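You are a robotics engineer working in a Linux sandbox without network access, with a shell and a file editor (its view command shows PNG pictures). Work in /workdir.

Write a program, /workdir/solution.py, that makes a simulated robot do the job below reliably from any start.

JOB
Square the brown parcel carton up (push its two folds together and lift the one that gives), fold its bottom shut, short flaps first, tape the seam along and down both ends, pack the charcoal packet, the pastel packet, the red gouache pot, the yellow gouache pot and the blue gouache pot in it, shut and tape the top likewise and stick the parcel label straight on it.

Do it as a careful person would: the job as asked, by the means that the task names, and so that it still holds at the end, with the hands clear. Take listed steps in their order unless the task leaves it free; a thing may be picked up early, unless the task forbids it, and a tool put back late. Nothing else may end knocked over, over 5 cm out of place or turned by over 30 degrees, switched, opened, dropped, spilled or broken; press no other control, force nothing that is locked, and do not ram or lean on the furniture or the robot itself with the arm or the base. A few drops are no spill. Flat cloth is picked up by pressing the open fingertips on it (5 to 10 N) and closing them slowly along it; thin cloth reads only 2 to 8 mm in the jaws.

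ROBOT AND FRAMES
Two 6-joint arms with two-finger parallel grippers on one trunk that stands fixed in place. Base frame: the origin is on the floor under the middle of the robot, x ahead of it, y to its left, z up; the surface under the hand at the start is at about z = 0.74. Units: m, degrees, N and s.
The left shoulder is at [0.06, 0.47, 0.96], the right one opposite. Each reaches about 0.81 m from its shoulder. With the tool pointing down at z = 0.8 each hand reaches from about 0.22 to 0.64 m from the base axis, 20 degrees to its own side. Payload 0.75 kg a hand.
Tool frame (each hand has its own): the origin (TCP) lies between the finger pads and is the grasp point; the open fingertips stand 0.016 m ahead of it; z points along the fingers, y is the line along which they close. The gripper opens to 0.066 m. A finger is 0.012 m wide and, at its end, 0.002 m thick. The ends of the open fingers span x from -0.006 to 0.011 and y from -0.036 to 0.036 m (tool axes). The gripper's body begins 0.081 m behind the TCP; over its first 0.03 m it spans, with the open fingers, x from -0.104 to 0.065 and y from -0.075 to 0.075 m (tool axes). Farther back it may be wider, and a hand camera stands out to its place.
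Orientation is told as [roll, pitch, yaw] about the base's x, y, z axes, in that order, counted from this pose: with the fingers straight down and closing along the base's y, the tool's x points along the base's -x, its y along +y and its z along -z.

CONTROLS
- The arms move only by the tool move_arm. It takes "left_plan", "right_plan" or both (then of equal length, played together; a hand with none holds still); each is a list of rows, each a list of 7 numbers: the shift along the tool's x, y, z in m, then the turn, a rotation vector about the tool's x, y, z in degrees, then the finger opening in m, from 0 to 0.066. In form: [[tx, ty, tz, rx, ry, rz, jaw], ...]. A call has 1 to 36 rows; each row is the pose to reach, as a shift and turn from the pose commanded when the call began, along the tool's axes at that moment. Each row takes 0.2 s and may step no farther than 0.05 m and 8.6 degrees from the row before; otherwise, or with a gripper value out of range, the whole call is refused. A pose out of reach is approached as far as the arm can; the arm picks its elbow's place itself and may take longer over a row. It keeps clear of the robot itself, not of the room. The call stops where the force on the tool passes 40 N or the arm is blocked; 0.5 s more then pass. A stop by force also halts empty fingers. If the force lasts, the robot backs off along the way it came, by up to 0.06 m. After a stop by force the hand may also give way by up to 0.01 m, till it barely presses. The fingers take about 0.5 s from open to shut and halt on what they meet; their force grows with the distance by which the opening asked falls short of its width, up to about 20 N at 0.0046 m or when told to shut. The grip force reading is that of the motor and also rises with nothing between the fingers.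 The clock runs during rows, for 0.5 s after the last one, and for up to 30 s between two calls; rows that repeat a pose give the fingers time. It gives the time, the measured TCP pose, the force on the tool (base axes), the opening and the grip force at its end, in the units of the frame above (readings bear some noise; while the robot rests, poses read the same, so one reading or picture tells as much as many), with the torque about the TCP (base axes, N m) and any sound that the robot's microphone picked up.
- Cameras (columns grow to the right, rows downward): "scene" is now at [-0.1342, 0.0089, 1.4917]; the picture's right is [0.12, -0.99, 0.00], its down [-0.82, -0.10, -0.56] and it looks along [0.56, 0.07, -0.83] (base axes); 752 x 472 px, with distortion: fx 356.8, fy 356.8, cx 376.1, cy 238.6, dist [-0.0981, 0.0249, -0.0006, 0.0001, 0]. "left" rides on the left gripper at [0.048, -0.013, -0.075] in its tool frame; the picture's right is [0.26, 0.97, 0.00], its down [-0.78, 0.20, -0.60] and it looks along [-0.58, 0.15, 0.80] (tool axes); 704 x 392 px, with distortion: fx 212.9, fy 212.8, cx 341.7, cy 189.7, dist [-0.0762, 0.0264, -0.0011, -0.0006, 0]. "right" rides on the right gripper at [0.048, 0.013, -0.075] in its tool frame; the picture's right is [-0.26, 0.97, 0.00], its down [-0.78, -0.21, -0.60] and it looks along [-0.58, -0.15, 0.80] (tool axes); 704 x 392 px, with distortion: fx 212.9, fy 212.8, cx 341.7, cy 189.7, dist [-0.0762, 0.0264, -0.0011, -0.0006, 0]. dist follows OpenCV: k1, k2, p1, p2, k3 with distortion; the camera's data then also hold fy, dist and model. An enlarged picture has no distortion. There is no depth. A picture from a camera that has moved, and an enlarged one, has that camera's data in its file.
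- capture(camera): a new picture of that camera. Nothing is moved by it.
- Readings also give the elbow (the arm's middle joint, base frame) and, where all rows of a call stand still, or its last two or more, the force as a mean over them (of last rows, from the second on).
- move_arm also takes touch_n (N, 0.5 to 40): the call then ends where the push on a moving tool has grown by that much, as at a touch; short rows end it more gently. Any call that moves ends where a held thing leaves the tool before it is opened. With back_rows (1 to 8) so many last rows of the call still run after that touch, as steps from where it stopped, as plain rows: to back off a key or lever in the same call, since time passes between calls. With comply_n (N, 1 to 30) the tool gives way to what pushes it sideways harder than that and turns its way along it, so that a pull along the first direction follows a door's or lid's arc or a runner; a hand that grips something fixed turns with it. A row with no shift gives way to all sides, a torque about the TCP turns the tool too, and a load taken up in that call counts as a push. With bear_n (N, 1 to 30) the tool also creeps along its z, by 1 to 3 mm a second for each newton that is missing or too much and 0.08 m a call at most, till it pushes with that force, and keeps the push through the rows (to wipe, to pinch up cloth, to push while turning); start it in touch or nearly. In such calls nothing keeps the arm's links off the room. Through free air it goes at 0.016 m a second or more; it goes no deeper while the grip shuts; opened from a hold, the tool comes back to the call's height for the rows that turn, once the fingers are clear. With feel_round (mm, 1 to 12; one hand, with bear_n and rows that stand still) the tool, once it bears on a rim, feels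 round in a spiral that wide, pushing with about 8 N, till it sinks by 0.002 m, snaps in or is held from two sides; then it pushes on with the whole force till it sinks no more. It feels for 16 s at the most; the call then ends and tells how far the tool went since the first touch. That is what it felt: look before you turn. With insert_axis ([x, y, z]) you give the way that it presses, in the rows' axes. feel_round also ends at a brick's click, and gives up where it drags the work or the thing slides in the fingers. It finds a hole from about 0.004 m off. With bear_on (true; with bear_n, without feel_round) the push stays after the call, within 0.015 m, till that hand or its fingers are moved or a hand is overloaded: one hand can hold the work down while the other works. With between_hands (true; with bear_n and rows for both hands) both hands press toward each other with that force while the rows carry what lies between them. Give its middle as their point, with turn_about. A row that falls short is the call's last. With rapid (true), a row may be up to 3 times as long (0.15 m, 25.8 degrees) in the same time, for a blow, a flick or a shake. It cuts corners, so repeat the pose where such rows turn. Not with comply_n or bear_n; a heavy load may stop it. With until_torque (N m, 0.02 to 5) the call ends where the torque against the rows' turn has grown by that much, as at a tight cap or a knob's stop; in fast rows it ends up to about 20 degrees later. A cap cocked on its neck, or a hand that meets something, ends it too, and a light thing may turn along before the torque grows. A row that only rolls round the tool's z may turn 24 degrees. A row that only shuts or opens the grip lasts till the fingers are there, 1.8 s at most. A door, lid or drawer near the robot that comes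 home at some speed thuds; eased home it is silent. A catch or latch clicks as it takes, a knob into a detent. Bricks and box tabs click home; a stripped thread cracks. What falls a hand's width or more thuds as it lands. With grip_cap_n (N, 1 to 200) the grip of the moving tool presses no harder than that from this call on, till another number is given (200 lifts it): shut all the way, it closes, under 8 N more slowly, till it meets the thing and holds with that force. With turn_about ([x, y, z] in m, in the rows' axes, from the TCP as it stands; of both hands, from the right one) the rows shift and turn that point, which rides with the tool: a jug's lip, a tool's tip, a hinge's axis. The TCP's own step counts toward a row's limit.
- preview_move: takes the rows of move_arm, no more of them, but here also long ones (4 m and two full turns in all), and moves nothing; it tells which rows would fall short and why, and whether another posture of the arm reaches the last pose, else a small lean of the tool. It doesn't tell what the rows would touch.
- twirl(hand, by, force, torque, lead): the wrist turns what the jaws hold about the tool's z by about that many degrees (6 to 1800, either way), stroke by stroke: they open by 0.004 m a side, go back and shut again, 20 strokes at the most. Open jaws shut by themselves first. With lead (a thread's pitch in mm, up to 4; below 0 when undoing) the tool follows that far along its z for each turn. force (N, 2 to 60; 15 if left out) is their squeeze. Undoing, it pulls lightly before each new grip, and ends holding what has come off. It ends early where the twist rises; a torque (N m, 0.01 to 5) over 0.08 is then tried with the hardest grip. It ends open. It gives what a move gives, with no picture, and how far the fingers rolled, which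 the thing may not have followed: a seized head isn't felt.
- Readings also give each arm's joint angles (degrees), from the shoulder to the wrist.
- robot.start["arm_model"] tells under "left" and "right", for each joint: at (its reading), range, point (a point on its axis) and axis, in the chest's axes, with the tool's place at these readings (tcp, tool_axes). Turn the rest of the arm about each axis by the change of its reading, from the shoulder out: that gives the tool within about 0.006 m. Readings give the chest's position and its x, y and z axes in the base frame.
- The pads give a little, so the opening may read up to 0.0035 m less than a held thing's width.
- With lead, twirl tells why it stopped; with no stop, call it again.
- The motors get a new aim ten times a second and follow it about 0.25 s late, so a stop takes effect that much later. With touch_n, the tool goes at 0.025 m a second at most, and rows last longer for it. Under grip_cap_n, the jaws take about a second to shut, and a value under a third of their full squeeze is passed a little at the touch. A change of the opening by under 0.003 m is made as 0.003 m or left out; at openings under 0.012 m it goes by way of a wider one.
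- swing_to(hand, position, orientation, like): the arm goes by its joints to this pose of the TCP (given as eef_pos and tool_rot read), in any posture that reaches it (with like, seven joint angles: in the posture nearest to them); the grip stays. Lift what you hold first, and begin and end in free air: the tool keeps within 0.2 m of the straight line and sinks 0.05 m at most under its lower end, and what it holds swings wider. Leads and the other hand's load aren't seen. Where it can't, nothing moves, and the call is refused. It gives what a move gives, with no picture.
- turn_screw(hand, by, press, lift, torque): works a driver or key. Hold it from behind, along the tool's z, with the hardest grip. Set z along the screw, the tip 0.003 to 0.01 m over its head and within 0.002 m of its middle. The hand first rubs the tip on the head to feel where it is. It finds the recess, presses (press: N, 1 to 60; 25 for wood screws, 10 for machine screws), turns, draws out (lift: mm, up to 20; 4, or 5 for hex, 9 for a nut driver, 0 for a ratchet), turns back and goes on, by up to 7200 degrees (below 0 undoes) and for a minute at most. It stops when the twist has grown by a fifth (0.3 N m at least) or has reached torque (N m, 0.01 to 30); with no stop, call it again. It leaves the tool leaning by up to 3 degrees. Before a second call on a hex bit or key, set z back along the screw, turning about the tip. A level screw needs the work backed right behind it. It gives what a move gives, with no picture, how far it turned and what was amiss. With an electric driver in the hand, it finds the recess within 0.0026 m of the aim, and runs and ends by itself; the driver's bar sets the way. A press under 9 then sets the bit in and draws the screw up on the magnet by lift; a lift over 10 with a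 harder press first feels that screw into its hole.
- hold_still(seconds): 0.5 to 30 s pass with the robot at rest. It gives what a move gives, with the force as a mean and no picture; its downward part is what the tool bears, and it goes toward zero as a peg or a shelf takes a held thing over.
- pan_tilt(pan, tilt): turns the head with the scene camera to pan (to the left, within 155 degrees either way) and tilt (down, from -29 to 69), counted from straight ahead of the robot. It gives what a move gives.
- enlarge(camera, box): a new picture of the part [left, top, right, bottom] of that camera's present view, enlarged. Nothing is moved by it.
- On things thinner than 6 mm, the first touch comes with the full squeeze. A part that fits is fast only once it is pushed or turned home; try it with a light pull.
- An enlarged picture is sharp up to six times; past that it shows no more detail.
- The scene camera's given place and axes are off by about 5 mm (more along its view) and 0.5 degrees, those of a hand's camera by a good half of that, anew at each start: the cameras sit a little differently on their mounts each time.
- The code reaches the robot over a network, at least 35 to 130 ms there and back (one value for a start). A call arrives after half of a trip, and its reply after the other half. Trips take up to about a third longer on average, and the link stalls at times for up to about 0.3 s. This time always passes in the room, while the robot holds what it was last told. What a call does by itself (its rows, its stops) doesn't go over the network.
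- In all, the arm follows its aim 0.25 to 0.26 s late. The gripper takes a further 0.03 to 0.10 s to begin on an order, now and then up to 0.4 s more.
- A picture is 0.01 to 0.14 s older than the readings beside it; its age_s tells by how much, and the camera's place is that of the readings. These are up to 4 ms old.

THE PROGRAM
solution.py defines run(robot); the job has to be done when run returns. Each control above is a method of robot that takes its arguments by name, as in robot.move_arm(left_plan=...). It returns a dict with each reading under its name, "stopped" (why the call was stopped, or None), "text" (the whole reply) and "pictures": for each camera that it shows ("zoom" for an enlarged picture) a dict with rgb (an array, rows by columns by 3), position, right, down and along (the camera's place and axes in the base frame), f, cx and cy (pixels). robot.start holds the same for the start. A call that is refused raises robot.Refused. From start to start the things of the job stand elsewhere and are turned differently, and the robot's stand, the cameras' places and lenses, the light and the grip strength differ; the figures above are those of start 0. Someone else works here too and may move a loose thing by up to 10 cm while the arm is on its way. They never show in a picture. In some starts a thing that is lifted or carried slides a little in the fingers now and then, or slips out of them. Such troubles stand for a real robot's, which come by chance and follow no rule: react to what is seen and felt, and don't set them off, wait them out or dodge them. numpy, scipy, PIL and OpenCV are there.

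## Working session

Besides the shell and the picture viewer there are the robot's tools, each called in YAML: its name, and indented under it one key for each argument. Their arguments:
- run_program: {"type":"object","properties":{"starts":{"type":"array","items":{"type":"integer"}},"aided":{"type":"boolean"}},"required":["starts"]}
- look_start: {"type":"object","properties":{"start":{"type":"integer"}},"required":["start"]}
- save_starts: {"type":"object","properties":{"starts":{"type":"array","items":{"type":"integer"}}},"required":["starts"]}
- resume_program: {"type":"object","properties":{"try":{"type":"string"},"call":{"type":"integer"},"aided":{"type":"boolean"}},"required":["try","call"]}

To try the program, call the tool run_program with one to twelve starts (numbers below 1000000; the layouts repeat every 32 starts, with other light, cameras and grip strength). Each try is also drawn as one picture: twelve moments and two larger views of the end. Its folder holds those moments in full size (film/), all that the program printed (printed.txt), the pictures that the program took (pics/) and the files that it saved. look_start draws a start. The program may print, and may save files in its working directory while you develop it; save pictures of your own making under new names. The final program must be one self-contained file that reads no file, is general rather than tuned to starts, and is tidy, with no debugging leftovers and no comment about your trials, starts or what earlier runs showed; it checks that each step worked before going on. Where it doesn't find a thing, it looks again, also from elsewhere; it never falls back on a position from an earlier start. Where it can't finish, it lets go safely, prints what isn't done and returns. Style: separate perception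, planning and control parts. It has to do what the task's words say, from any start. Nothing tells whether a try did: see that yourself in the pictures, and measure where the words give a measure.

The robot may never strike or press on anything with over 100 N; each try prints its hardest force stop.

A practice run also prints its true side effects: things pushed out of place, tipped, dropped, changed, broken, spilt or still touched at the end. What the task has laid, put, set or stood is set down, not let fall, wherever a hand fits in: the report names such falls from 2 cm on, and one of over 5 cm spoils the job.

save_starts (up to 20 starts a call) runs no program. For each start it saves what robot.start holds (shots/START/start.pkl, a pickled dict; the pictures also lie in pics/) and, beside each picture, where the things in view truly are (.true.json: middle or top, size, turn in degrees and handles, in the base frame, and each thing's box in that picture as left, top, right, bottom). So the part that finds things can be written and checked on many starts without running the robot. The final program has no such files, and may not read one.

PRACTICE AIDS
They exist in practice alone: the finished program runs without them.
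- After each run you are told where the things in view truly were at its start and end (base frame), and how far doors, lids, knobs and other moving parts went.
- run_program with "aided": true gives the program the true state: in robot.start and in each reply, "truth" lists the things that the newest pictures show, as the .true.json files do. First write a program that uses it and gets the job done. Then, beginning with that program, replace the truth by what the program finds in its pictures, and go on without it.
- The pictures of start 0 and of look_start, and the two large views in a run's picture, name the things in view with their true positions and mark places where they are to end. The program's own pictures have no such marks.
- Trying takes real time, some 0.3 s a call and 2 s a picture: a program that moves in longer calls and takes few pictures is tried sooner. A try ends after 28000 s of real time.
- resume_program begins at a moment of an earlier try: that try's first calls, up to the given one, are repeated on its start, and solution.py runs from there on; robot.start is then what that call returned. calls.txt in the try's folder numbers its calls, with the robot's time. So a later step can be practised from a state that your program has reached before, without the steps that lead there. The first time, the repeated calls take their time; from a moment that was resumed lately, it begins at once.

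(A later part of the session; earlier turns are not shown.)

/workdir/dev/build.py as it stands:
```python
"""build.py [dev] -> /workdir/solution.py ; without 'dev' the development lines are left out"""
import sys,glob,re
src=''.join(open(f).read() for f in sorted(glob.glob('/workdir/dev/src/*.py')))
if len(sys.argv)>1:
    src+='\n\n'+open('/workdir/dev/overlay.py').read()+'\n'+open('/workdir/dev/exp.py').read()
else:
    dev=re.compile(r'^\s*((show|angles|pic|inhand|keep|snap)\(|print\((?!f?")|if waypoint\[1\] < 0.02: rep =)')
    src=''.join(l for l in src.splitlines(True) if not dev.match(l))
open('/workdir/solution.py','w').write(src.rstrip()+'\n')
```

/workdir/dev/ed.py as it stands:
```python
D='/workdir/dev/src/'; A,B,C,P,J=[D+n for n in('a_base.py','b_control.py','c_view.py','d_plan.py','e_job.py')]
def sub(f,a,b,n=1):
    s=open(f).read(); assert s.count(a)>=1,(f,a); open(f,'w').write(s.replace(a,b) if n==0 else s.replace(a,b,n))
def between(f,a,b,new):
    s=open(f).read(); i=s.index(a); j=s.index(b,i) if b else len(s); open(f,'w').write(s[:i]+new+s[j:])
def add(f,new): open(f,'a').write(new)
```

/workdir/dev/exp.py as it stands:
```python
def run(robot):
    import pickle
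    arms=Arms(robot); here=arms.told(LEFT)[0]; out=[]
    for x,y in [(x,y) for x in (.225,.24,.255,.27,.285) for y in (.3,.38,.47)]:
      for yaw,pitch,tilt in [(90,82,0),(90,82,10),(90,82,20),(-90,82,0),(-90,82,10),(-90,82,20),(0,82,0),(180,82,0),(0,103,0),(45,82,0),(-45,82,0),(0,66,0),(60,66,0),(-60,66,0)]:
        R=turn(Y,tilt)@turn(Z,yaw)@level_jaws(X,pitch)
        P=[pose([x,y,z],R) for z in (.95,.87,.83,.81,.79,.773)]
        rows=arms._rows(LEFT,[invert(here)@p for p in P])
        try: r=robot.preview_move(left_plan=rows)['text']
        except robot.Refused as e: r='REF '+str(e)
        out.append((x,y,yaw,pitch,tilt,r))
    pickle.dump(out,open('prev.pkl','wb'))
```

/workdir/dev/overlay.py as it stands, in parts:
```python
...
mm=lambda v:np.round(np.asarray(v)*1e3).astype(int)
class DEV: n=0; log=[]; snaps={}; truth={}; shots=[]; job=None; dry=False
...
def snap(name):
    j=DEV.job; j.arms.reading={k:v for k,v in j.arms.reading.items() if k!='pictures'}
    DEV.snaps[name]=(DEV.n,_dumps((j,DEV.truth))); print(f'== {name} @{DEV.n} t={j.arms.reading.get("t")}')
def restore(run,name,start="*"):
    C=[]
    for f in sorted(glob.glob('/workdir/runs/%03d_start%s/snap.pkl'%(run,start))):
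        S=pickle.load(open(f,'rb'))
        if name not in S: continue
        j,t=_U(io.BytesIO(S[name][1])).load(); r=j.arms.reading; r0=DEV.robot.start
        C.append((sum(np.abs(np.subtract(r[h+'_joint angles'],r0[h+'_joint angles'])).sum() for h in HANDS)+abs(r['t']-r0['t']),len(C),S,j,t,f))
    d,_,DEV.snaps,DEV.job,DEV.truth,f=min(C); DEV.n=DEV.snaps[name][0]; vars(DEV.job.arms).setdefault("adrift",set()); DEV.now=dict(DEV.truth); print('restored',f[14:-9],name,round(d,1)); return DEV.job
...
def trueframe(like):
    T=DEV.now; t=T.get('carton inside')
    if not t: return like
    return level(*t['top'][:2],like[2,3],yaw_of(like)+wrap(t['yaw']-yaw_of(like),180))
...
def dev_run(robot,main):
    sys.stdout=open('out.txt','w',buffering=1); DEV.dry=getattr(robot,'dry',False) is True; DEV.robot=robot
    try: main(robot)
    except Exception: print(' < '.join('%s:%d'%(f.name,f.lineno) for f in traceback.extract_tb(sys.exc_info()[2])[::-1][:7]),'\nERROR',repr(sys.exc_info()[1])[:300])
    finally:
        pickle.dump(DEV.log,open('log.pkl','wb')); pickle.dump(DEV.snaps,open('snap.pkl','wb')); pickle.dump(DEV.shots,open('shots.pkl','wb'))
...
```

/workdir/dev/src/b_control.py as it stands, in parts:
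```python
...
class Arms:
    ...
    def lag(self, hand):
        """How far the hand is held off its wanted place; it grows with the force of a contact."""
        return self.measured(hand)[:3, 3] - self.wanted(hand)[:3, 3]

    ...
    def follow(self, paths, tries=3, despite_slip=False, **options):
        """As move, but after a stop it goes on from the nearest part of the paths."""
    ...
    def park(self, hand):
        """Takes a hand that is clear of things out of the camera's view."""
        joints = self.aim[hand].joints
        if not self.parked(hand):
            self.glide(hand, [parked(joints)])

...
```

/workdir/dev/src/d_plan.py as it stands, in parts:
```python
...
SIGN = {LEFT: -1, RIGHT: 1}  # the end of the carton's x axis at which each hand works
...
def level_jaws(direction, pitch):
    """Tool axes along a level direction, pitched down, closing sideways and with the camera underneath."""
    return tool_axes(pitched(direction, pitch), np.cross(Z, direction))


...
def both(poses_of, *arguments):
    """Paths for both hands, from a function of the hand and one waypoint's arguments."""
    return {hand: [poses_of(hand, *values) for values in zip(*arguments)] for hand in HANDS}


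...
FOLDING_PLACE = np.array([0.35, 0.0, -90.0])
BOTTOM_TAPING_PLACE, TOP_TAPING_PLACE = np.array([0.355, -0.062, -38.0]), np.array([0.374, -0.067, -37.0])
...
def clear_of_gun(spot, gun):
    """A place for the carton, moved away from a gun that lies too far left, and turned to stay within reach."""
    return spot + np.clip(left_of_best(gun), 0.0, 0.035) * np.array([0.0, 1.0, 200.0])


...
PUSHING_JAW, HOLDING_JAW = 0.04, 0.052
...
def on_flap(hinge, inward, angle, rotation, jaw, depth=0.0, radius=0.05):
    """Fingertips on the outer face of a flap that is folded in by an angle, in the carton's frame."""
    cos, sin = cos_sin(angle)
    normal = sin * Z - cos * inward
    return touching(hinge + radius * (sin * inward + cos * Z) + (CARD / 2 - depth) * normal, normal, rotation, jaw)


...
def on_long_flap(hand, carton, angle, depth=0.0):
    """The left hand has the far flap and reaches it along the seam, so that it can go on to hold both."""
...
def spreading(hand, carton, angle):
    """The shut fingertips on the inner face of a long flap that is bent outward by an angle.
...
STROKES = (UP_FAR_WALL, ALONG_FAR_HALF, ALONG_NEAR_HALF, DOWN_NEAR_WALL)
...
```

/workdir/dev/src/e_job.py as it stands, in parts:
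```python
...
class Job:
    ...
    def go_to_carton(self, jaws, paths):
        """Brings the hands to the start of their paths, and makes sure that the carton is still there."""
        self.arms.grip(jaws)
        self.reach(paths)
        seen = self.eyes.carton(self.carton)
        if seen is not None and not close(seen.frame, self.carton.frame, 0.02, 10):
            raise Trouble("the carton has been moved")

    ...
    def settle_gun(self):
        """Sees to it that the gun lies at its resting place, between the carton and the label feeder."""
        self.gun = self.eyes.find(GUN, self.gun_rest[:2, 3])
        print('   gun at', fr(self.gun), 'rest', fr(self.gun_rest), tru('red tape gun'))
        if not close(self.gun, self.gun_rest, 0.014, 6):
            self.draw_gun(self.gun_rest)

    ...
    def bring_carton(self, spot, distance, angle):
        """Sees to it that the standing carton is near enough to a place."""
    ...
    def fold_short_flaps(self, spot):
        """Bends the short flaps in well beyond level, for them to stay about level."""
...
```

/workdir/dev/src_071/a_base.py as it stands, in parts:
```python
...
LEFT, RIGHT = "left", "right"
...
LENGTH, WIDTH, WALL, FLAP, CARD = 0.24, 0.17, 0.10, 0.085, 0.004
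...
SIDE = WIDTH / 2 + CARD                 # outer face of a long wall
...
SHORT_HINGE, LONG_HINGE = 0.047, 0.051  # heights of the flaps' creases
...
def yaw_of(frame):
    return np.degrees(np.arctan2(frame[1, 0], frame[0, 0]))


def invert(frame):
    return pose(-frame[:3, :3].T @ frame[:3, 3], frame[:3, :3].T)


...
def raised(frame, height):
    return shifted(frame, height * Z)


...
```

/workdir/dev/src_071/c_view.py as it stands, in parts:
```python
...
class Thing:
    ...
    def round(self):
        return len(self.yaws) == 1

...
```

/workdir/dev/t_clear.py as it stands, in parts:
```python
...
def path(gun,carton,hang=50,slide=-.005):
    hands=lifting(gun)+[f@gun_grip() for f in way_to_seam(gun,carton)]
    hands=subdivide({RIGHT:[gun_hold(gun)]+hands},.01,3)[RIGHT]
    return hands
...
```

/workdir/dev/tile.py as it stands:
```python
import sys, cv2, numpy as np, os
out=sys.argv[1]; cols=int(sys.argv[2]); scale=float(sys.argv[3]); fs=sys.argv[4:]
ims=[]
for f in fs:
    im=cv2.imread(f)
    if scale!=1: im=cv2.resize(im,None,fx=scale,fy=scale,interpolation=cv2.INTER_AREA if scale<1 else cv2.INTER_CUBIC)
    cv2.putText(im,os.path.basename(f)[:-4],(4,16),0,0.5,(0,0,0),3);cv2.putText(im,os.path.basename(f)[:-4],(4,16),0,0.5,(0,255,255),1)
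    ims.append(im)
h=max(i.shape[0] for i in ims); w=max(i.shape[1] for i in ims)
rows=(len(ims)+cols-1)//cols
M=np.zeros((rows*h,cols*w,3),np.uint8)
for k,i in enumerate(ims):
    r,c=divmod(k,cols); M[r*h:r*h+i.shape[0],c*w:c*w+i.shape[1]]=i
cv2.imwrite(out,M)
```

```bash
cd /workdir; sed -n 296,397p dev/src/c_view.py; sed -n 512,666p dev/src/c_view.py; sed -n 30,50p runs/073_start17/out.txt
```

```text
    """The likeliest sighting of a thing near a place, or None if the picture does not show it."""
    evidence = view.only_seen(thing.colour(view))
    height = thing.foot + np.vstack(thing.solids)[:, 2].max() - 0.3 * thing.size[2]
    starts = search(view, evidence, thing.solids, height, near, reach, thing.yaws)
    return next(filter(None, (sighting(view, evidence, thing, start) for start in starts)), None)


def fit_carton(view, evidence, model, start, bends):
    """The model that best fits a carton that may have been moved; its parameters are x, y, yaw and some angles."""
    def score(guess):
        return taken_in(view, evidence, model(guess).solids())

    changes = block(np.linspace(-0.09, 0.09, 7), np.linspace(-0.09, 0.09, 7), (-15, 0, 15))
    found = max(start + np.pad(changes, ((0, 0), (0, len(bends)))), key=score)
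    for steps in ([0.02, 0.02, 8, *np.multiply(bends, 0.3)], [0.006, 0.006, 2, *bends]):
        found = refine(score, found, steps)
    return model(found)


@dataclass(frozen=True)
class Tube:
    """The carton lying on a long wall, with its walls at an angle to each other and its far flaps shut or straight."""
    x: float
    y: float
    yaw: float
    angle: float
    shut: bool = False

    @classmethod
    def of(cls, flat, angle):
        """The flat carton, opened to an angle."""
        return cls(*place(flat, (cos_sin(angle)[0] - 1) * WIDTH / 2 * X)[:2], yaw_of(flat), angle)

    @property
    def frame(self):
        height = TABLE_Z + CARD + cos_sin(self.angle)[1] * WIDTH / 2
        return pose([self.x, self.y, height], turn(Z, self.yaw) @ turn(X, 90))

    @property
    def flat(self):
        """The frame that it has when it is pressed flat."""
        return level(self.x, self.y, TABLE_Z, self.yaw) @ pose((1 - cos_sin(self.angle)[0]) * WIDTH / 2 * X)

    def solids(self):
        cos, sin = cos_sin(self.angle)
        corners = block((-END + 0.001, END - 0.001), (-1, 1), (-LID if self.shut else -WALL / 2 - FLAP, WALL / 2 + FLAP))
        corners[:, :2] = corners[:, :1] * [1, 0] + corners[:, 1:2] * [cos * WIDTH / 2, sin * WIDTH / 2 + CARD]
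        return [place(self.frame, corners)]

    def fitted(self, view, evidence):
        return fit_carton(view, evidence, lambda guess: Tube(*guess, self.shut), [self.x, self.y, self.yaw, self.angle],
                          [0 if self.shut else 8])


@dataclass(frozen=True)
class Carton:
    """The standing carton, and by how much its upper flaps are folded in."""
    frame: np.ndarray
    short: tuple = (0.0, 0.0)
    long: tuple = (0.0, 0.0)

    def solids(self):
        solids = [block((-END, END), (-SIDE, SIDE), (TABLE_Z - self.frame[2, 3], LONG_HINGE))]
        for angles, axis, reach, half, height in ((self.short, X, END, SIDE - 0.006, SHORT_HINGE),
                                                  (self.long, Y, SIDE, END - 0.004, LONG_HINGE)):
            for side, angle in zip((-1, 1), angles):
                cos, sin = cos_sin(angle)
                axes = np.column_stack([cos * Z - sin * side * axis, np.cross(Z, axis), sin * Z + cos * side * axis])
                hinge = side * (reach - CARD / 2) * axis + height * Z
                solids.append(place(pose(hinge, axes), block((0, FLAP), (-half, half), (-CARD / 2, CARD / 2))))
        return [place(self.frame, corners) for corners in solids]

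    def sprung(self):
        """The states that it may be in once its folded long flaps are let go."""
        return [replace(self, long=(angle, angle)) for angle in (0, 45, 90)]

    def fitted(self, view, evidence):
        def carton(guess):
            return Carton(level(*guess[:2], self.frame[2, 3], guess[2]), self.short, tuple(guess[3:]))

        return fit_carton(view, evidence, carton, [*self.frame[:2, 3], yaw_of(self.frame), *self.long],
                          [6 * (angle < 80) for angle in self.long])


def taped(view, carton, spot, contrast):
    """Whether a spot on the seam's line stands out so much from the card beside it; None if it is not in view.

    Tape is yellower than card. Where it glares, it is lighter and a little redder.
    """
    def colour(across):
        points = place(carton, np.add(spot, across * Y) + block((-0.002, 0, 0.002), (-0.008, 0, 0.008), (0,)))
        points = points[view.sample(view.seen.astype(np.float32), points) > 0.9]
        channels = (view.red, view.yellow, view.light)
        return np.median([view.sample(channel, points) for channel in channels], axis=1) if len(points) > 2 else None

    on, *beside = map(colour, (0.0, -0.044, 0.044))
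    excesses = [on - bare for bare in beside if bare is not None and on is not None]
    contrasts = [max(redder + 0.3 * max(lighter, 0), 0.7 * yellower) for redder, yellower, lighter in excesses]
    print('%.2f' % min(contrasts, default=9), end=' ')
    return bool(min(contrasts) > contrast) if contrasts else None


HEAD_TILT = 56


class Eyes:
    """Takes the pictures, and finds things in them."""

    def __init__(self, arms):
        self.arms = arms
        self.calibration = Calibration()
        self.table_hue = (0.0, 0.0)
        self.lens = None
        self.backdrop = None

    def turn_head(self, pan):
        self.arms.call("pan_tilt", pan=pan, tilt=HEAD_TILT)
        self.lens = self.arms.call("capture", camera="scene")["pictures"]["scene"]

    def look(self, point, radius):
        """An enlarged picture that shows at least so much on every side of a point."""
        whole = View(self.lens)
        flat = (whole.project(point) - whole.centre) / whole.focal
        pixel = whole.centre + whole.focal * flat * (1 + self.lens.get("dist", [0])[0] * min(flat @ flat, 1.5))
        size = np.array(whole.light.shape[::-1])
        half = size * min(radius * whole.scale(point) / size[1], 0.5)
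        pixel = np.clip(pixel, half, size - half)
        reply = self.arms.call("enlarge", camera="scene", box=np.r_[pixel - half, pixel + half].astype(int).tolist())
        view = View(reply["pictures"]["zoom"], self.calibration.mount, self.table_hue)
        view.hide([DECK] + [corners for hand in HANDS
                            for corners in robot_solids(hand, self.arms.joints(hand), self.arms.width(hand))])
        return view

    def look_from(self, hand):
        """The middle of what a hand's camera sees."""
        picture = self.arms.call("enlarge", camera=hand, box=[140, 80, 560, 314])["pictures"]["zoom"]
        tool, told = self.arms.measured(hand), View(picture).told
        view = View(picture, invert(told) @ tool @ invert(self.arms.told(hand)[0]) @ told, self.table_hue)
        view.hide([place(tool, finger(side, self.arms.width(hand), 0.06, 0.002)) for side in (-1, 1)])
        keep('hand', picture, self.arms, mount=invert(told) @ view.camera, hue=self.table_hue)
        return view

    def learn_table_hue(self):
        self.table_hue = (0.0, 0.0)
        view = self.look(np.array([0.65, 0.15, TABLE_Z]), 0.25)
        spots = block(np.linspace(0.55, 0.85, 30), np.linspace(-0.05, 0.4, 30), (TABLE_Z,))
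        self.table_hue = tuple(np.median(view.sample(hue, spots)) for hue in (view.red, view.yellow))

    def sight_fingertips(self, hand):
        tool = self.arms.measured(hand)
        view = self.look(tool[:3, 3], 0.08)
        found = find_fingertips(view, tool, self.arms.width(hand))
        self.calibration.sightings += [(hand, self.arms.told(hand), point, view.told, (pixel - view.centre) / view.focal)
                                       for point, pixel in found]
        return len(found)

    def update_calibration(self):
        misfit = self.calibration.solve()
        for hand in HANDS:
            self.arms.set_offset(hand, self.calibration.offset[hand])
        return misfit

    def spot(self, thing, near, reach):
        """One look for a thing within a distance of a place. Gives its frame, or None."""
        view = self.look(np.array([near[0], near[1], thing.foot]), reach + 0.55 * thing.size.max())
        seen = locate(view, thing, near, reach)
        return None if seen is None else seen[0]

    def shape_of(self, good, near, reach):
        """One of the goods as it stands, or tipped if it is a pot and that fits the picture clearly better."""
        view = self.look(np.array([near[0], near[1], good.foot]), reach + 0.03)
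        shapes = [good] + [tipped(good)] * good.round
        marks = [-1.0 if seen is None else seen[1] for seen in (locate(view, shape, near, reach) for shape in shapes)]
        print('   marks', np.round(marks, 2))
        return shapes[-1] if marks[-1] > marks[0] + 0.15 else good

    def insist(self, name, attempt):
        """What an attempt to see something gives. Failing a first look it looks wider, then from other places."""
        found = attempt(0.0)
        if found is None:
            for hand in self.arms.free_hands():
                self.arms.park(hand)
            found = attempt(0.1)
        for pan in (25, -25):
            if found is None:
                self.turn_head(pan)
                found = attempt(0.2)
                self.turn_head(0)
        if found is None:
            raise Trouble(f"the {name} is not to be seen")
        return found

    def find(self, thing, near, reach=0.11):
        return self.insist(thing.name, lambda wider: self.spot(thing, near, reach + wider))

    def room(self, leaving):
        """The free room on the table once the given solids have left it."""
        return Room(self.look(np.array([0.42, 0.0, TABLE_Z]), 0.33), leaving)

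    def learn_backdrop(self, carton):
        """Notes what looks like card beside the carton, which has the given solids."""
        view = self.look(np.array([0.5, 0.0, TABLE_Z]), 0.6)
        alike = cv2.dilate((card(view) > -0.5).astype(np.uint8), np.ones((3, 3), np.uint8))
        self.backdrop = view, (alike > view.mask(carton, 6)).astype(np.float32)

    def carton(self, *expected, wider=0.0, behind=()):
        """The carton as it is seen, in the likeliest of the given states, or None if none fits about there."""
        view = self.look(expected[0].frame[:3, 3], 0.3 + wider / 2)
        whole, alike = self.backdrop
        table = view.on_level(np.dstack(np.indices(view.seen.shape)[::-1]), TABLE_Z)
        view.seen &= (whole.sample(alike, table) < 0.5) & (view.mask(behind, 6) == 0)
        evidence = view.only_seen(card(view))
        found = max((state.fitted(view, evidence) for state in expected),
                    key=lambda state: taken_in(view, evidence, state.solids()))
        shown, for_it, against_it = agreement(view, evidence, found.solids())
        print('   seen', type(found).__name__, mm(found.frame[:2, 3]), round(yaw_of(found.frame)), np.round(getattr(found, 'angle', None) or found.long), round(shown, 2), round(for_it, 2), round(against_it, 2), '| true', truebox())
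        return found if shown > 0.3 and for_it > 0.45 and against_it < 0.27 else None

    def find_carton(self, *expected):
        return self.insist("carton", lambda wider: self.carton(*expected, wider=wider))

    def held_gun(self, before, doubt):
        """The hang and slide of the gun in the right hand, sought within a doubt of the earlier ones; None if not seen."""
        tool = self.arms.measured(RIGHT)
        view = self.look(place(tool @ invert(gun_grip()), GUN_ROLL + 0.02 * X), 0.17)
        evidence = view.only_seen(np.maximum(red(view), orange(view)))

        def solids(guess):
            return [place(tool @ invert(gun_grip(*guess)), corners) for corners in GUN_COLOURED]

        found = refine(lambda guess: taken_in(view, evidence, solids(guess)), before, doubt)
        shown, for_it, _ = agreement(view, evidence, solids(found))
        print('   gun', found[0].round(), mm(found[1]), round(shown, 2), round(for_it, 2), 'roller err', rollererr(tool @ invert(gun_grip(*found))))
        plausible = abs(found[0] - GUN_HANG) < 35 and abs(found[1]) < 0.03
        return found if plausible and shown > 0.5 and for_it > 0.4 else None

    def sheet(self, corners_at):
        """The shifts and the skew with which a label's model fits what is seen, or None if no label is about there."""
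        expected = corners_at(np.zeros(3))
        view = self.look(expected.mean(axis=0), 0.1)
        evidence = view.only_seen(paper(view, expected))
        found = refine(lambda guess: taken_in(view, evidence, [corners_at(guess)]), np.zeros(3), [0.006, 0.005, 3])
        shown, for_it, _ = agreement(view, evidence, [corners_at(found)])
        rim = rim_share(view, evidence, [corners_at(found)])
        bare_card = agreement(view, all_of(card(view), -white(view)), [corners_at(found)])[1]
        print('   label', mm(found[:2]), found[2:].round(1), round(shown, 2), round(for_it, 2), round(rim, 2), round(bare_card, 2))
        return found if shown > 0.5 and for_it > 0.6 and rim < 0.4 and bare_card < 0.7 else None

    def held_label(self):
        """The right hand's pose on the label that it holds, or None if it is not seen there."""
        found = self.sheet(lambda guess: hanging_label(self.arms.measured(RIGHT), *guess))
        return None if found is None else label_grip(*found[1:])

    def stuck_label(self, spot):
        """The frame of the label that lies about on a spot, or None if it is not seen there."""
        found = self.sheet(lambda guess: LABEL.at(spot @ level(*guess[:2], 0.0, guess[2]))[0])
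        return None if found is None else spot @ level(*found[:2], 0.0, found[2])
== s4 @115 t=268.5
   seen Carton [350   0] -91 [4. 2.] 0.97 0.73 0.02 | true [350  -3 876] y-91
   seen Carton [350   0] -91 [7. 2.] 0.97 0.71 0.03 | true [350  -3 876] y-91
[122] short1 l p[349  85 909] e[ 0 -5  4] w40 | r p[345 -86 910] e[0 3 5] w40
[123] short l p[348  97 896] e[-1 -4  1] w40 | r p[344 -97 897] e[-1  4  3] w40
   gun at [ 342 -297  740] y12 rest [ 345 -299  740] y12 red tape gun [ 344 -301  769] y10.0 t0
   seen Carton [350   1] -92 [-1.  3.] 0.97 0.86 0.02 | true [348  -2 876] y-91
   seen Carton [349   2] -91 [-1.  2.] 0.9 0.85 0.03 | true [348  -2 876] y-91
137 carry 0 gap -9 give 12 hold z -24 rest 14 wallz 876 F 27 -28
138 carry 4 gap -5 give 8 hold z -25 rest 15 wallz 877 F 6 -16
   seen Carton [352 -57] -33 [0. 0.] 0.98 0.89 0.06 | true in [352 -57 921] y-34.0
   seen Carton [354 -58] -33 [-0. -0.] 0.98 0.9 0.05 | true [355 -58 876] y-34
[150] long l p[356  -3 950] e[ 5 -2 17] w52 | r p[355 -98 944] e[ 0  4 11] w39
   T bb=82 bt=0 fb=90 lb=94 rb=94
   seen Carton [345 -72] -30 [90. 90.] 0.87 0.93 0.02 | true in [350 -76 921] y-32.0
[154] astride l p[299 -41 945] e[ 5 -3 15] w52 | r p[ 442 -397 1137] e[-1  2  1] w39
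   T bb=89 bt=-3 fb=89 lb=94 lt=0 rb=94
[161] lifted r p[ 384 -303  947] e[1 1 0] w22 q[  27    5  106    0   69 -165]
   gun 47.0 1 0.98 0.79 roller err [1 3 2]
   seen Carton [332 -76] -29 [90. 90.] 0.85 0.97 0.02 | true in [339 -82 921] y-30.0
   gun 47.0 1 0.99 0.73 roller err [0 3 1]
```

```bash
cd /workdir; sed -n 118,175p runs/072_start17/calls.txt | cut -c1-150; ls runs/072_start17/pics | head -80
```

```text
118 280.0 s move_arm
119 280.2 s enlarge
120 284.6 s move_arm
121 287.3 s move_arm
122 288.6 s move_arm
123 299.2 s hold_still
124 300.4 s move_arm
125 303.1 s move_arm
126 304.4 s move_arm
127 307.1 s move_arm
128 309.7 s move_arm
129 310.0 s enlarge
130 310.7 s enlarge
131 313.8 s move_arm
132 321.4 s move_arm
133 328.9 s move_arm
134 329.0 s enlarge
135 332.5 s move_arm
136 333.9 s move_arm
137 336.8 s move_arm
138 339.5 s move_arm
139 340.5 s move_arm
140 342.9 s move_arm
141 346.3 s move_arm
142 348.9 s move_arm
143 349.1 s enlarge
144 354.0 s move_arm
145 358.2 s move_arm
146 360.9 s move_arm
147 361.0 s enlarge
148 367.5 s move_arm
149 370.8 s move_arm
150 370.9 s enlarge
151 375.1 s move_arm
152 376.6 s move_arm
153 379.5 s move_arm
154 381.1 s move_arm
155 387.6 s move_arm
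156 388.4 s move_arm
157 389.9 s move_arm
158 390.8 s move_arm
159 392.4 s move_arm
160 393.3 s move_arm
161 394.7 s move_arm
162 396.5 s move_arm
163 398.6 s move_arm
164 404.0 s move_arm
165 404.9 s swing_to
166 406.3 s move_arm
167 407.2 s swing_to
168 407.3 s enlarge
169 412.7 s enlarge
170 414.8 s move_arm
171 420.6 s move_arm
172 426.2 s move_arm
173 426.4 s enlarge
174 430.3 s move_arm
175 430.5 s enlarge
000_left.json
000_left.png
000_right.json
000_right.png
000_scene.json
000_scene.png
008_scene.json
008_scene.png
009_zoom.json
009_zoom.png
012_zoom.json
012_zoom.png
014_zoom.json
014_zoom.png
017_zoom.json
017_zoom.png
019_zoom.json
019_zoom.png
022_zoom.json
022_zoom.png
024_zoom.json
024_zoom.png
026_zoom.json
026_zoom.png
029_zoom.json
029_zoom.png
033_zoom.json
033_zoom.png
035_zoom.json
035_zoom.png
038_zoom.json
038_zoom.png
040_zoom.json
040_zoom.png
043_zoom.json
043_zoom.png
045_zoom.json
045_zoom.png
047_zoom.json
047_zoom.png
050_zoom.json
050_zoom.png
052_zoom.json
052_zoom.png
053_zoom.json
053_zoom.png
057_zoom.json
057_zoom.png
067_zoom.json
067_zoom.png
069_zoom.json
069_zoom.png
070_zoom.json
070_zoom.png
071_zoom.json
071_zoom.png
075_zoom.json
075_zoom.png
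080_zoom.json
080_zoom.png
085_zoom.json
085_zoom.png
121_zoom.json
121_zoom.png
122_zoom.json
122_zoom.png
130_zoom.json
130_zoom.png
141_zoom.json
141_zoom.png
142_zoom.json
142_zoom.png
146_zoom.json
146_zoom.png
158_zoom.json
158_zoom.png
159_zoom.json
159_zoom.png
164_zoom.json
164_zoom.png
```

```bash
cd /workdir; ls runs/072_start17/pics/*zoom.png | tail -22 | head -14; python3 dev/tile.py dev/a.png 3 0.6 runs/072_start17/pics/{158,159,164,17*,18*}_zoom.png 2>&1 | tail -2
```

```text
runs/072_start17/pics/338_zoom.png
runs/072_start17/pics/340_zoom.png
runs/072_start17/pics/342_zoom.png
runs/072_start17/pics/344_zoom.png
runs/072_start17/pics/346_zoom.png
runs/072_start17/pics/349_zoom.png
runs/072_start17/pics/351_zoom.png
runs/072_start17/pics/353_zoom.png
runs/072_start17/pics/355_zoom.png
runs/072_start17/pics/356_zoom.png
runs/072_start17/pics/357_zoom.png
runs/072_start17/pics/358_zoom.png
runs/072_start17/pics/361_zoom.png
runs/072_start17/pics/363_zoom.png
```

View /workdir/dev/a.png

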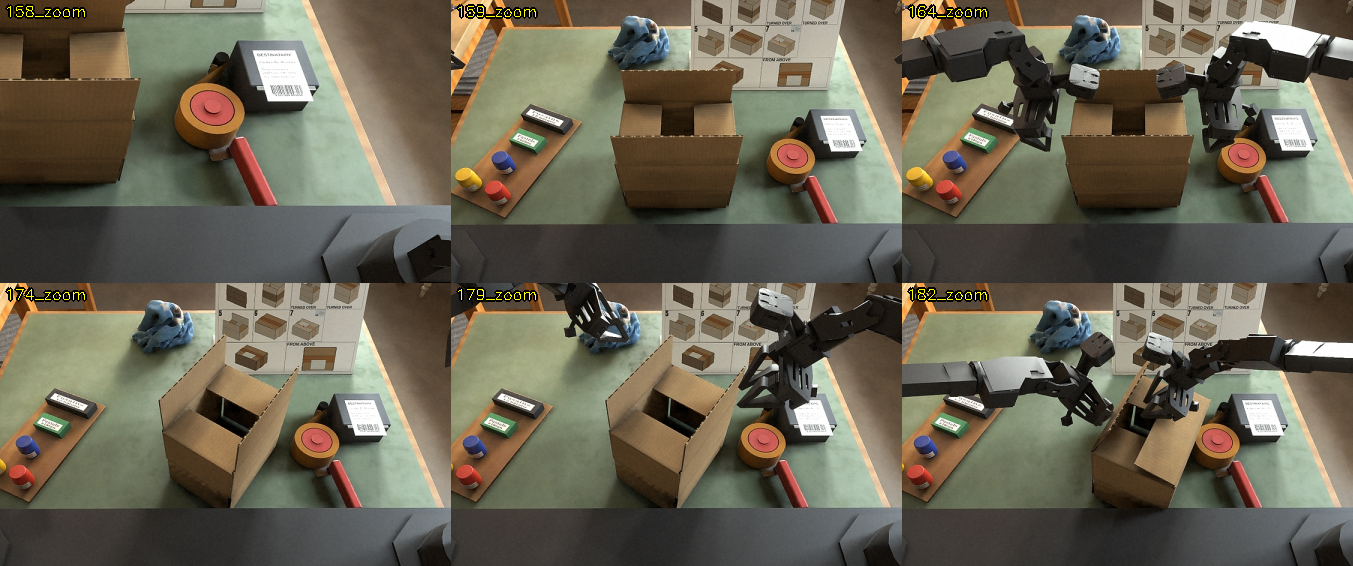

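```bash
cd /workdir; cat dev/overlay.py; cat dev/out.sh
```

```text
# ---- DEV OVERLAY ----
import sys,pickle,glob,copy,traceback,time,os
np.set_printoptions(precision=3,suppress=True,linewidth=200)
mm=lambda v:np.round(np.asarray(v)*1e3).astype(int)
class DEV: n=0; log=[]; snaps={}; truth={}; shots=[]; job=None; dry=False
_call=Arms.call
def _dcall(s,name,**kw):
    r=_call(s,name,**kw); DEV.n+=1
    for t in r.get('truth',[]): DEV.truth[t['name'].replace('brown parcel ','')]=t
    DEV.now={t['name'].replace('brown parcel ',''):t for t in r.get('truth',[])}
    DEV.log.append((DEV.n,name,{k:v for k,v in kw.items() if 'plan' not in k},{k:v for k,v in r.items() if k not in('pictures','text')},{h:s.aim[h].wanted for h in HANDS}))
    if r.get('stopped'): print(f'  [{DEV.n}] STOP',r['stopped'][:70])
    if r.get('heard') and 'rip' not in r['heard'] and 'snap' not in r['heard']: print(f'  [{DEV.n}] heard',r['heard'])
    return r
Arms.call=_dcall
def show(arms,tag,hs=HANDS,q=False):
    print(f'[{DEV.n}] {tag}',' | '.join(f"{h[0]} p{mm(arms.measured(h)[:3,3])} e{mm(arms.lag(h))} w{arms.width(h)*1e3:.0f}"+(f" q{arms.joints(h).round().astype(int)}" if q else "") for h in hs))
def angles(*keys):
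    print('   T',' '.join(sorted('%s=%d'%(''.join(w[0] for w in n.split()[1:3]),t['now']) for n,t in DEV.now.items() if 'now' in t and (not keys or any(k in n for k in keys)))))
def keep(tag,pic,arms,**extra):
    DEV.shots.append(dict(tag=tag,n=DEV.n,pic={**pic,'rgb':cv2.imencode('.png',pic['rgb'])[1]},truth=copy.deepcopy(DEV.truth),now=copy.deepcopy(DEV.now),tool={h:arms.measured(h) for h in HANDS},width={h:arms.width(h) for h in HANDS},**extra))
import io
class _P(pickle.Pickler):
    def persistent_id(s,o):
        if o is DEV.robot: return '@robot'
        if isinstance(o,Thing): return '#'+o.name
        if isinstance(o,Stroke): return '$%d'%STROKES.index(o)
        if isinstance(o,type) and globals().get(o.__name__) is o and o.__module__==__name__: return o.__name__
class _U(pickle.Unpickler):
    def persistent_load(s,k): return DEV.robot if k=='@robot' else STROKES[int(k[1:])] if k[0]=='$' else [t for t in GOODS+(GUN,LABEL,FLAT_CARTON) if t.name==k[1:]][0] if k[0]=='#' else globals()[k]
def _dumps(o):
    import copyreg
    def red(x): return (object.__new__,(type(x),),x.__dict__)
    f=io.BytesIO(); p=_P(f); p.dispatch_table={c:red for c in globals().values() if isinstance(c,type) and c.__module__==__name__ and not issubclass(c,Exception)}; p.dump(o); return f.getvalue()
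def snap(name):
    j=DEV.job; j.arms.reading={k:v for k,v in j.arms.reading.items() if k!='pictures'}
    DEV.snaps[name]=(DEV.n,_dumps((j,DEV.truth))); print(f'== {name} @{DEV.n} t={j.arms.reading.get("t")}')
def restore(run,name,start="*"):
    C=[]
    for f in sorted(glob.glob('/workdir/runs/%03d_start%s/snap.pkl'%(run,start))):
        S=pickle.load(open(f,'rb'))
        if name not in S: continue
        j,t=_U(io.BytesIO(S[name][1])).load(); r=j.arms.reading; r0=DEV.robot.start
        C.append((sum(np.abs(np.subtract(r[h+'_joint angles'],r0[h+'_joint angles'])).sum() for h in HANDS)+abs(r['t']-r0['t']),len(C),S,j,t,f))
    d,_,DEV.snaps,DEV.job,DEV.truth,f=min(C); DEV.n=DEV.snaps[name][0]; vars(DEV.job.arms).setdefault("adrift",set()); DEV.now=dict(DEV.truth); print('restored',f[14:-9],name,round(d,1)); return DEV.job
def truebox():
    T=DEV.now
    try:
        W={k:np.array(T['carton %s wall'%k]['centre']) for k in('left','right') if 'carton %s wall'%k in T}
        if len(W)==2:
            c=(W['left']+W['right'])/2; u=W['right']-W['left']; return '%s y%.0f'%(mm(c),np.degrees(np.arctan2(u[1],u[0])))
        t=T['carton inside']; return 'in %s y%s'%(mm(t['top']),t['yaw'])
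    except KeyError: return None
_look=Eyes.look
def _dlook(s,point,radius,*a,**k):
    c=s.arms.call
    def cc(name,**kw):
        r=c(name,**kw)
        if 'zoom' in r.get('pictures',{}): keep(sys._getframe(3).f_code.co_name,r['pictures']['zoom'],s.arms,mount=s.calibration.mount,hue=s.table_hue,q={h:s.arms.joints(h) for h in HANDS})
        return r
    s.arms.call=cc
    try: return _look(s,point,radius,*a,**k)
    finally: del s.arms.call
Eyes.look=_dlook
def truegun(like):
    t=DEV.now.get('red tape gun')
    if DEV.dry or not t: return None
    c=np.array(t['centre']); R=Rotation.align_vectors([np.array(t['handles'][0])-c,like[:3,1]],[[-.094,-.0165,0],Y],weights=[np.inf,1])[0].as_matrix()
    return pose(c-GUN_Z*R[:,2],R)
def rollererr(G):
    T=truegun(G); return None if T is None else mm(place(invert(G),place(T,ROLLER))-ROLLER)
def trueframe(like):
    T=DEV.now; t=T.get('carton inside')
    if not t: return like
    return level(*t['top'][:2],like[2,3],yaw_of(like)+wrap(t['yaw']-yaw_of(like),180))
def gunrep(J,w):
    if DEV.dry: return
    C=trueframe(J.carton.frame); T=truegun(J.arms.measured(RIGHT)@invert(J.grip)); L=invert(C)@T if T is not None else np.eye(4); r=DEV.log[-1][3]
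    return ' '.join(map(str,(DEV.n,*mm(w[:2]),int(w[2]),'>',*mm(place(L,ROLLER)-LID*Z),round(np.degrees(np.arctan2(-L[2,0],L[0,0]))),'e',*mm(J.roller_lag()@C[:3,:3])[::2],'b',*mm(C[:2,3]),round(yaw_of(C)))))
def cal(J): c=J.eyes.calibration; print('cal',len(c.sightings),len(c.touches)//3,mm(c.mount[:3,3]),turn_vector(c.mount[:3,:3]).round(1),c.offset[LEFT].round(1),c.offset[RIGHT].round(1))
def tru(name):
    t=DEV.truth.get(name); return t and '%s %s y%s t%s'%(name,mm(t.get('centre',t.get('top'))),t.get('yaw'),t.get('tilt'))
def fr(F): return 'None' if F is None else '%s y%.0f'%(mm(F[:3,3]),yaw_of(F))
def dev_run(robot,main):
    sys.stdout=open('out.txt','w',buffering=1); DEV.dry=getattr(robot,'dry',False) is True; DEV.robot=robot
    try: main(robot)
    except Exception: print(' < '.join('%s:%d'%(f.name,f.lineno) for f in traceback.extract_tb(sys.exc_info()[2])[::-1][:7]),'\nERROR',repr(sys.exc_info()[1])[:300])
    finally:
        pickle.dump(DEV.log,open('log.pkl','wb')); pickle.dump(DEV.snaps,open('snap.pkl','wb')); pickle.dump(DEV.shots,open('shots.pkl','wb'))
def farwall(J):
    C=J.carton.frame; T=C@pose([.17,-.02,LID+.03],level_jaws(-X,88)); J.arms.travel(RIGHT,[raised(T,.04),T]); J.arms.follow({RIGHT:T})
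    keep('farwall',J.arms.call('capture',camera='right')['pictures']['right'],J.arms); J.arms.follow({RIGHT:raised(T,.04)}); J.park([RIGHT])
def inhand(J,good,grip):
    t=DEV.now.get(good.name)
    if DEV.dry or not t: return
    C=trueframe(J.carton.frame); W=J.arms.measured(LEFT)@invert(grip)
    print('    in box',mm(place(invert(C),t['centre'])+[0,0,LID-good.size[2]/2]),'y',round(wrap(t['yaw']-yaw_of(C)-90,180)),'t',t.get('tilt'),'| told',mm(place(invert(J.carton.frame),W[:3,3])+LID*Z),'box',mm(C[:2,3]),round(yaw_of(C)))
def holdrep(arms):
    T=DEV.now
    try:
        c=np.array(T['carton left wall']['centre']); z=unit(c-T['carton left top flap']['centre']); p=place(arms.measured(LEFT),FINGERTIP)-c
        return 'hold z %d rest %d wallz %d F %d %d'%(p@z*1e3,np.linalg.norm(p-z*(p@z))*1e3,c[2]*1e3,arms.force(LEFT)[1],arms.force(RIGHT)[1])
    except KeyError: return '-'
def lab():
    t=DEV.now.get('parcel label'); return t and '%s y%s t%s z%s'%(mm(t['centre']),t['yaw'],t['tilt'],mm(t['foot_top_z']))
def pic(J,tag,r=.1):
    if DEV.dry: return
    J.eyes.look(place(J.arms.wanted(RIGHT),[0,0,.03]),r); DEV.shots[-1]['tag']='L'+tag; show(J.arms,tag,[RIGHT]); print('    ',lab())
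#!/bin/bash
# out.sh [regex]: out.txt of every start of the newest run
cd /workdir; N=${N:-$(ls runs | grep -E '^[0-9]' | sort -n | tail -1 | cut -c1-3)}
for d in runs/${N}_*; do echo "#### $d"; grep -E "${1:-.}" $d/out.txt | cut -c1-${W:-170} | tail -${T:-60}; done
```

```bash
cd /workdir; cat > dev/exp_fold.py <<'EOF'
def foldrep(J,C0,tag):
    T=DEV.now; t=T.get('carton inside'); s=''
    if t and not DEV.dry:
        C=trueframe(C0); D=invert(C0)@C; s='d %s %d'%(mm(D[:2,3]),round(yaw_of(D)))
    print(DEV.n,tag,s,'eL',mm(J.arms.lag(LEFT)@C0[:3,:3]),'eR',mm(J.arms.lag(RIGHT)@C0[:3,:3]),' '.join(sorted('%s=%d'%(''.join(w[0] for w in n.split()[1:3]),t['now']) for n,t in T.items() if 'now' in t and 'flap' in n)))
def prefold(J):
    J.fold_short_flaps(FOLDING_PLACE)
    J.untaped, J.passes = {stroke: np.zeros(3) for stroke in STROKES}, Counter()
    J.park(); J.settle_gun(); J.bring_carton(clear_of_gun(BOTTOM_TAPING_PLACE, J.gun), 0.012, 5)
    snap('pre')
def main(robot):
    J=restore(*FROM)
    if FROM[1]=='s4': prefold(J)
    arms, carton = J.arms, J.carton.frame
    start = min(*J.carton.long, 0)
    inward = np.linspace(start - 10, 90, 14)
    paths = both(on_long_flap, [raised(carton, 0.08)] + [carton] * 15, np.r_[inward[0], inward[0], inward],
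                 [0.3 * start / 1000 - 0.012] * 2 + [0.0] * 14)
    J.go_to_carton({LEFT: HOLDING_JAW, RIGHT: PUSHING_JAW}, paths)
    C0=trueframe(carton); print('seen-true',mm((invert(C0)@carton)[:2,3]))
    arms.follow({h:p[:3] for h,p in paths.items()}, step=0.015, tries=1)
    for l,r,dl,dr in PLAN:
        arms.follow({LEFT:on_long_flap(LEFT,carton,l,dl),RIGHT:on_long_flap(RIGHT,carton,r,dr)}, step=0.015, tries=1); foldrep(J,C0,'%d %d'%(l,r))
    J.eyes.carton(replace(J.carton,long=(90,90)))
def run(robot): dev_run(robot,main)
EOF
(echo "FROM=(73,'s4'); PLAN=[(a,a,0,0) for a in range(0,91,10)]+[(90,90,.014,.014)]"; cat dev/exp_fold.py) > dev/exp.py; python3 dev/build.py dev
```

```text
(no output)
```

resume_program:
  try: "073_start17"
  call: 115
  aided: true

```text
start 17: the program ran to its end; ended at 373 s after 46 calls; force stops 0; side effects: wj carton back bottom is still touched; wj carton front bottom is still touched; picture: runs/076_start17/film.png
truly, at the start (base frame, m): brown parcel carton middle [0.39, 0.138, 0.742], turned -90.0 degrees; charcoal packet middle [0.534, 0.363, 0.76], turned -114.0 degrees; brown parcel carton inside top [0.345, 0.138, 0.828], turned -90.0 degrees; pastel packet middle [0.456, 0.398, 0.759], turned -114.0 degrees; red gouache pot middle [0.288, 0.424, 0.774], turned -114.0 degrees; yellow gouache pot middle [0.325, 0.506, 0.774], turned -114.0 degrees; blue gouache pot middle [0.374, 0.435, 0.774], turned -114.0 degrees; parcel label middle [0.434, -0.412, 0.815], turned -90.0 degrees; brown parcel carton back bottom flap middle [0.296, -0.032, 0.752], turned to 0.0 degrees (shut 90.0, open 0.0); brown parcel carton front bottom flap middle [0.296, 0.138, 0.742], turned to 0.0 degrees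 (shut 90.0, open 0.0); brown parcel carton left bottom flap middle [0.3, 0.173, 0.749], turned to 0.0 degrees (shut 90.0, open 0.0); brown parcel carton back wall middle [0.39, -0.032, 0.752], turned to 178.0 degrees (shut 90.0, open 0.0); brown parcel carton left wall middle [0.39, 0.173, 0.749], turned to 2.0 degrees (shut 90.0, open 0.0); brown parcel carton back top flap middle [0.484, -0.032, 0.752], turned to 0.0 degrees (shut 90.0, open 0.0); brown parcel carton front top flap middle [0.484, 0.138, 0.742], turned to 0.0 degrees (shut 90.0, open 0.0); brown parcel carton left top flap middle [0.48, 0.173, 0.749], turned to 0.0 degrees (shut 90.0, open 0.0)
truly, at the end (base frame, m): brown parcel carton middle [0.301, -0.148, 0.876], turned -36.0 degrees; charcoal packet middle [0.534, 0.363, 0.76], turned -114.0 degrees; brown parcel carton inside top [0.352, -0.077, 0.921], turned -36.0 degrees; pastel packet middle [0.456, 0.398, 0.759], turned -114.0 degrees; red gouache pot middle [0.288, 0.424, 0.774], turned -114.0 degrees; yellow gouache pot middle [0.325, 0.506, 0.774], turned -114.0 degrees; blue gouache pot middle [0.374, 0.435, 0.774], turned -114.0 degrees; parcel label middle [0.434, -0.412, 0.815], turned -90.0 degrees; brown parcel carton back bottom flap middle [0.375, -0.038, 0.939], turned to 73.8 degrees (shut 90.0, open 0.0); brown parcel carton front bottom flap middle [0.326, -0.113, 0.927], turned to 90.5 degrees (shut 90.0, open 0.0); brown parcel carton right bottom flap middle [0.413, -0.123, 0.919], turned to 95.0 degrees (shut 90.0, open 0.0); brown parcel carton left bottom flap middle [0.287, -0.029, 0.92], turned to 94.4 degrees (shut 90.0, open 0.0); brown parcel carton back wall middle [0.399, -0.004, 0.876], turned to 88.4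 degrees (shut 90.0, open 0.0); brown parcel carton left wall middle [0.251, -0.004, 0.876], turned to 91.6 degrees (shut 90.0, open 0.0); brown parcel carton front top flap middle [0.302, -0.147, 0.783], turned to 1.5 degrees (shut 90.0, open 0.0); brown parcel carton back top flap middle [0.399, -0.004, 0.783], turned to 0.4 degrees (shut 90.0, open 0.0)
truly, parts that move: brown parcel carton back bottom flap turns from 90 (shut) to 0 (open) degrees: 0 at the start, 0 to 73.8 on the way, 73.8 at the end; brown parcel carton front bottom flap turns from 90 (shut) to 0 (open) degrees: 0 at the start, 0 to 90.5 on the way, 90.5 at the end; brown parcel carton left bottom flap turns from 90 (shut) to 0 (open) degrees: 0 at the start, -8.7 to 155.3 on the way, 94.4 at the end; brown parcel carton back wall turns from 90 (shut) to 0 (open) degrees: 178 at the start, 45 to 178 on the way, 88.4 at the end; brown parcel carton left wall turns from 90 (shut) to 0 (open) degrees: 2 at the start, 2 to 135 on the way, 91.6 at the end; brown parcel carton back top flap turns from 90 (shut) to 0 (open) degrees: 0 at the start, -0.6 to 3.1 on the way, 0.4 at the end; brown parcel carton front top flap turns from 90 (shut) to 0 (open) degrees: 0 at the start, 0 to 4.3 on the way, 1.5 at the end; brown parcel carton left top flap turns from 90 (shut) to 0 (open) degrees: 0 at the start, 0 to 0 on the way, 0 at the end
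```

```bash
cd /workdir; dev/out.sh
```

```text
#### runs/076_start17
restored 073_start17 s4 0.8
   seen Carton [351   0] -91 [2. 2.] 0.97 0.74 0.03 | true [350  -3 876] y-91
   seen Carton [349   0] -91 [5. 1.] 0.97 0.71 0.03 | true [350  -3 876] y-91
[122] short1 l p[349  84 909] e[ 0 -5  4] w40 | r p[347 -86 911] e[1 2 7] w40
[123] short l p[348  98 895] e[-1 -4  1] w40 | r p[345 -97 898] e[-2  4  4] w40
   gun at [ 342 -297  740] y12 rest [ 345 -299  740] y12 red tape gun [ 344 -301  769] y10.0 t0
   seen Carton [349   0] -92 [-1.  2.] 0.97 0.87 0.03 | true [348  -2 876] y-91
   seen Carton [349   1] -91 [-1.  2.] 0.9 0.85 0.03 | true [348  -2 876] y-91
137 carry 0 gap -9 give 11 hold z -23 rest 13 wallz 876 F 26 -30
138 carry 4 gap -6 give 8 hold z -25 rest 15 wallz 877 F 5 -17
   seen Carton [355 -55] -33 [-1.  1.] 0.98 0.9 0.05 | true in [353 -55 921] y-34.0
== pre @144 t=346.9
   seen Carton [355 -56] -33 [-0. -0.] 0.98 0.9 0.05 | true in [353 -55 921] y-34.0
seen-true [1 1]
150 0 0 d [ 0 -1] 0 eL [ 1  0 -1] eR [ 0 -3 -2] bb=0 bt=0 fb=0 ft=0 lb=94 rb=93
151 10 10 d [2 4] -1 eL [1 6 0] eR [ 0 -2 -2] bb=8 bt=0 fb=6 ft=0 lb=94 rb=93
152 20 20 d [3 7] -2 eL [ 3 11 -1] eR [-1 -4 -2] bb=14 bt=0 fb=14 ft=0 lb=94 rb=93
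153 30 30 d [5 2] -3 eL [ 5 16  1] eR [-1 -1 -1] bb=17 bt=0 fb=30 ft=1 lb=94 rb=93
154 40 40 d [ 4 -7] -5 eL [ 7 16  2] eR [-2 -3 -1] bb=20 bt=0 fb=44 ft=2 lb=94 rb=93
155 50 50 d [  5 -14] -5 eL [ 7 15  4] eR [-1 -3  0] bb=26 bt=0 fb=54 ft=4 lb=94 rb=93
156 60 60 d [  5 -15] -5 eL [6 8 4] eR [-4 -1  2] bb=43 bt=0 fb=63 ft=4 lb=94 rb=93
157 70 70 d [ 11 -19] -3 eL [ 5  7 12] eR [-3 -1  3] bb=48 bt=0 fb=71 ft=2 lb=94 rb=93
158 80 80 d [ 11 -20] -3 eL [ 7  7 16] eR [-4  1  4] bb=56 bt=0 fb=78 ft=2 lb=94 rb=93
159 90 90 d [ 11 -19] -3 eL [ 6  4 17] eR [-4  1  6] bb=67 bt=0 fb=85 ft=2 lb=94 rb=93
160 90 90 d [ 11 -19] -2 eL [ 8  2 25] eR [ 0  1 11] bb=73 bt=0 fb=90 ft=1 lb=94 rb=94
   seen Carton [348 -74] -35 [90. 90.] 0.87 0.96 0.02 | true in [352 -77 921] y-36.0
```

```bash
cd /workdir
python3 - <<'EOF'
import sys; sys.path.insert(0,'/workdir/dev')
from ed import *
between(P,'def on_long_flap(','def spreading(','''def on_long_flap(hand, carton, angle, radius, depth):
    """The left hand has the far flap and reaches it along the seam, so that it can go on to hold both."""
    inward = SIGN[hand] * Y
    if hand == RIGHT:
        along, jaw, rotation = np.interp(angle, [55, 90], [-0.02, 0.025]), PUSHING_JAW, level_jaws(Y - 0.4 * X, 53)
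    else:
        along, jaw = np.interp(angle, [-40, 10, 55, 90], [0.019, 0.009, 0.009, -0.025]), HOLDING_JAW
        rotation = level_jaws(X - np.interp(angle, [-40, 10], [1.1, 0.35]) * Y, np.interp(angle, [-40, 10], [42, 53]))
    hinge = LONG_HINGE * Z - (SIDE - CARD / 2) * inward + along * X
    return carton @ on_flap(hinge, inward, angle, rotation, jaw, depth, radius)


''')
EOF
grep -n -A16 "^def on_long_flap" dev/src/d_plan.py | tail -6
python3 - <<'EOF'
s=open('/workdir/dev/exp_fold.py').read()
a=s.index("    start = min("); b=s.index("    J.eyes.carton(")
s=s[:a]+'''    start = min(*J.carton.long, 0)
    R=np.array([(start-10,.062,.3*start/1000-.012,start-10,.05,.3*start/1000-.012),(start-10,.062,0,start-10,.05,0)]+PLAN,float)
    rows=[R[0]]
    for a,b in zip(R,R[1:]): rows+=list(np.linspace(a,b,max(1,int(np.ceil(np.abs(b-a)[[0,3]].max()/14)))+1)[1:])
    paths={h:[on_long_flap(h,carton,*r[k:k+3]) for r in rows] for h,k in((LEFT,0),(RIGHT,3))}
    J.go_to_carton({LEFT: HOLDING_JAW, RIGHT: PUSHING_JAW}, {h:[raised(p[0],.08)]+p for h,p in paths.items()})
    C0=trueframe(carton); print('seen-true',mm((invert(C0)@carton)[:2,3]))
    for i,r in enumerate(rows):
        arms.follow({h:p[i] for h,p in paths.items()}, step=0.015, tries=1)
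        if i>1: foldrep(J,C0,'%d %d'%(r[0],r[3]))
'''+s[b:]
open('/workdir/dev/exp_fold.py','w').write(s)
EOF
(echo "FROM=(76,'pre'); PLAN=[(0,.062,0,3,.03,0),(20,.062,.010,3,.03,0),(55,.06,.010,3,.03,0),(55,.048,.010,15,.062,.003),(55,.048,.010,55,.06,.003),(90,.044,.01,90,.058,.003),(90,.044,.014,90,.058,.014)]"; cat dev/exp_fold.py) > dev/exp.py; python3 dev/build.py dev
```

```text
273-
274-def spreading(hand, carton, angle):
275-    """The shut fingertips on the inner face of a long flap that is bent outward by an angle.
276-
277-    Both hands push toward the left end, where the left one can reach the far flap.
278-    """
```

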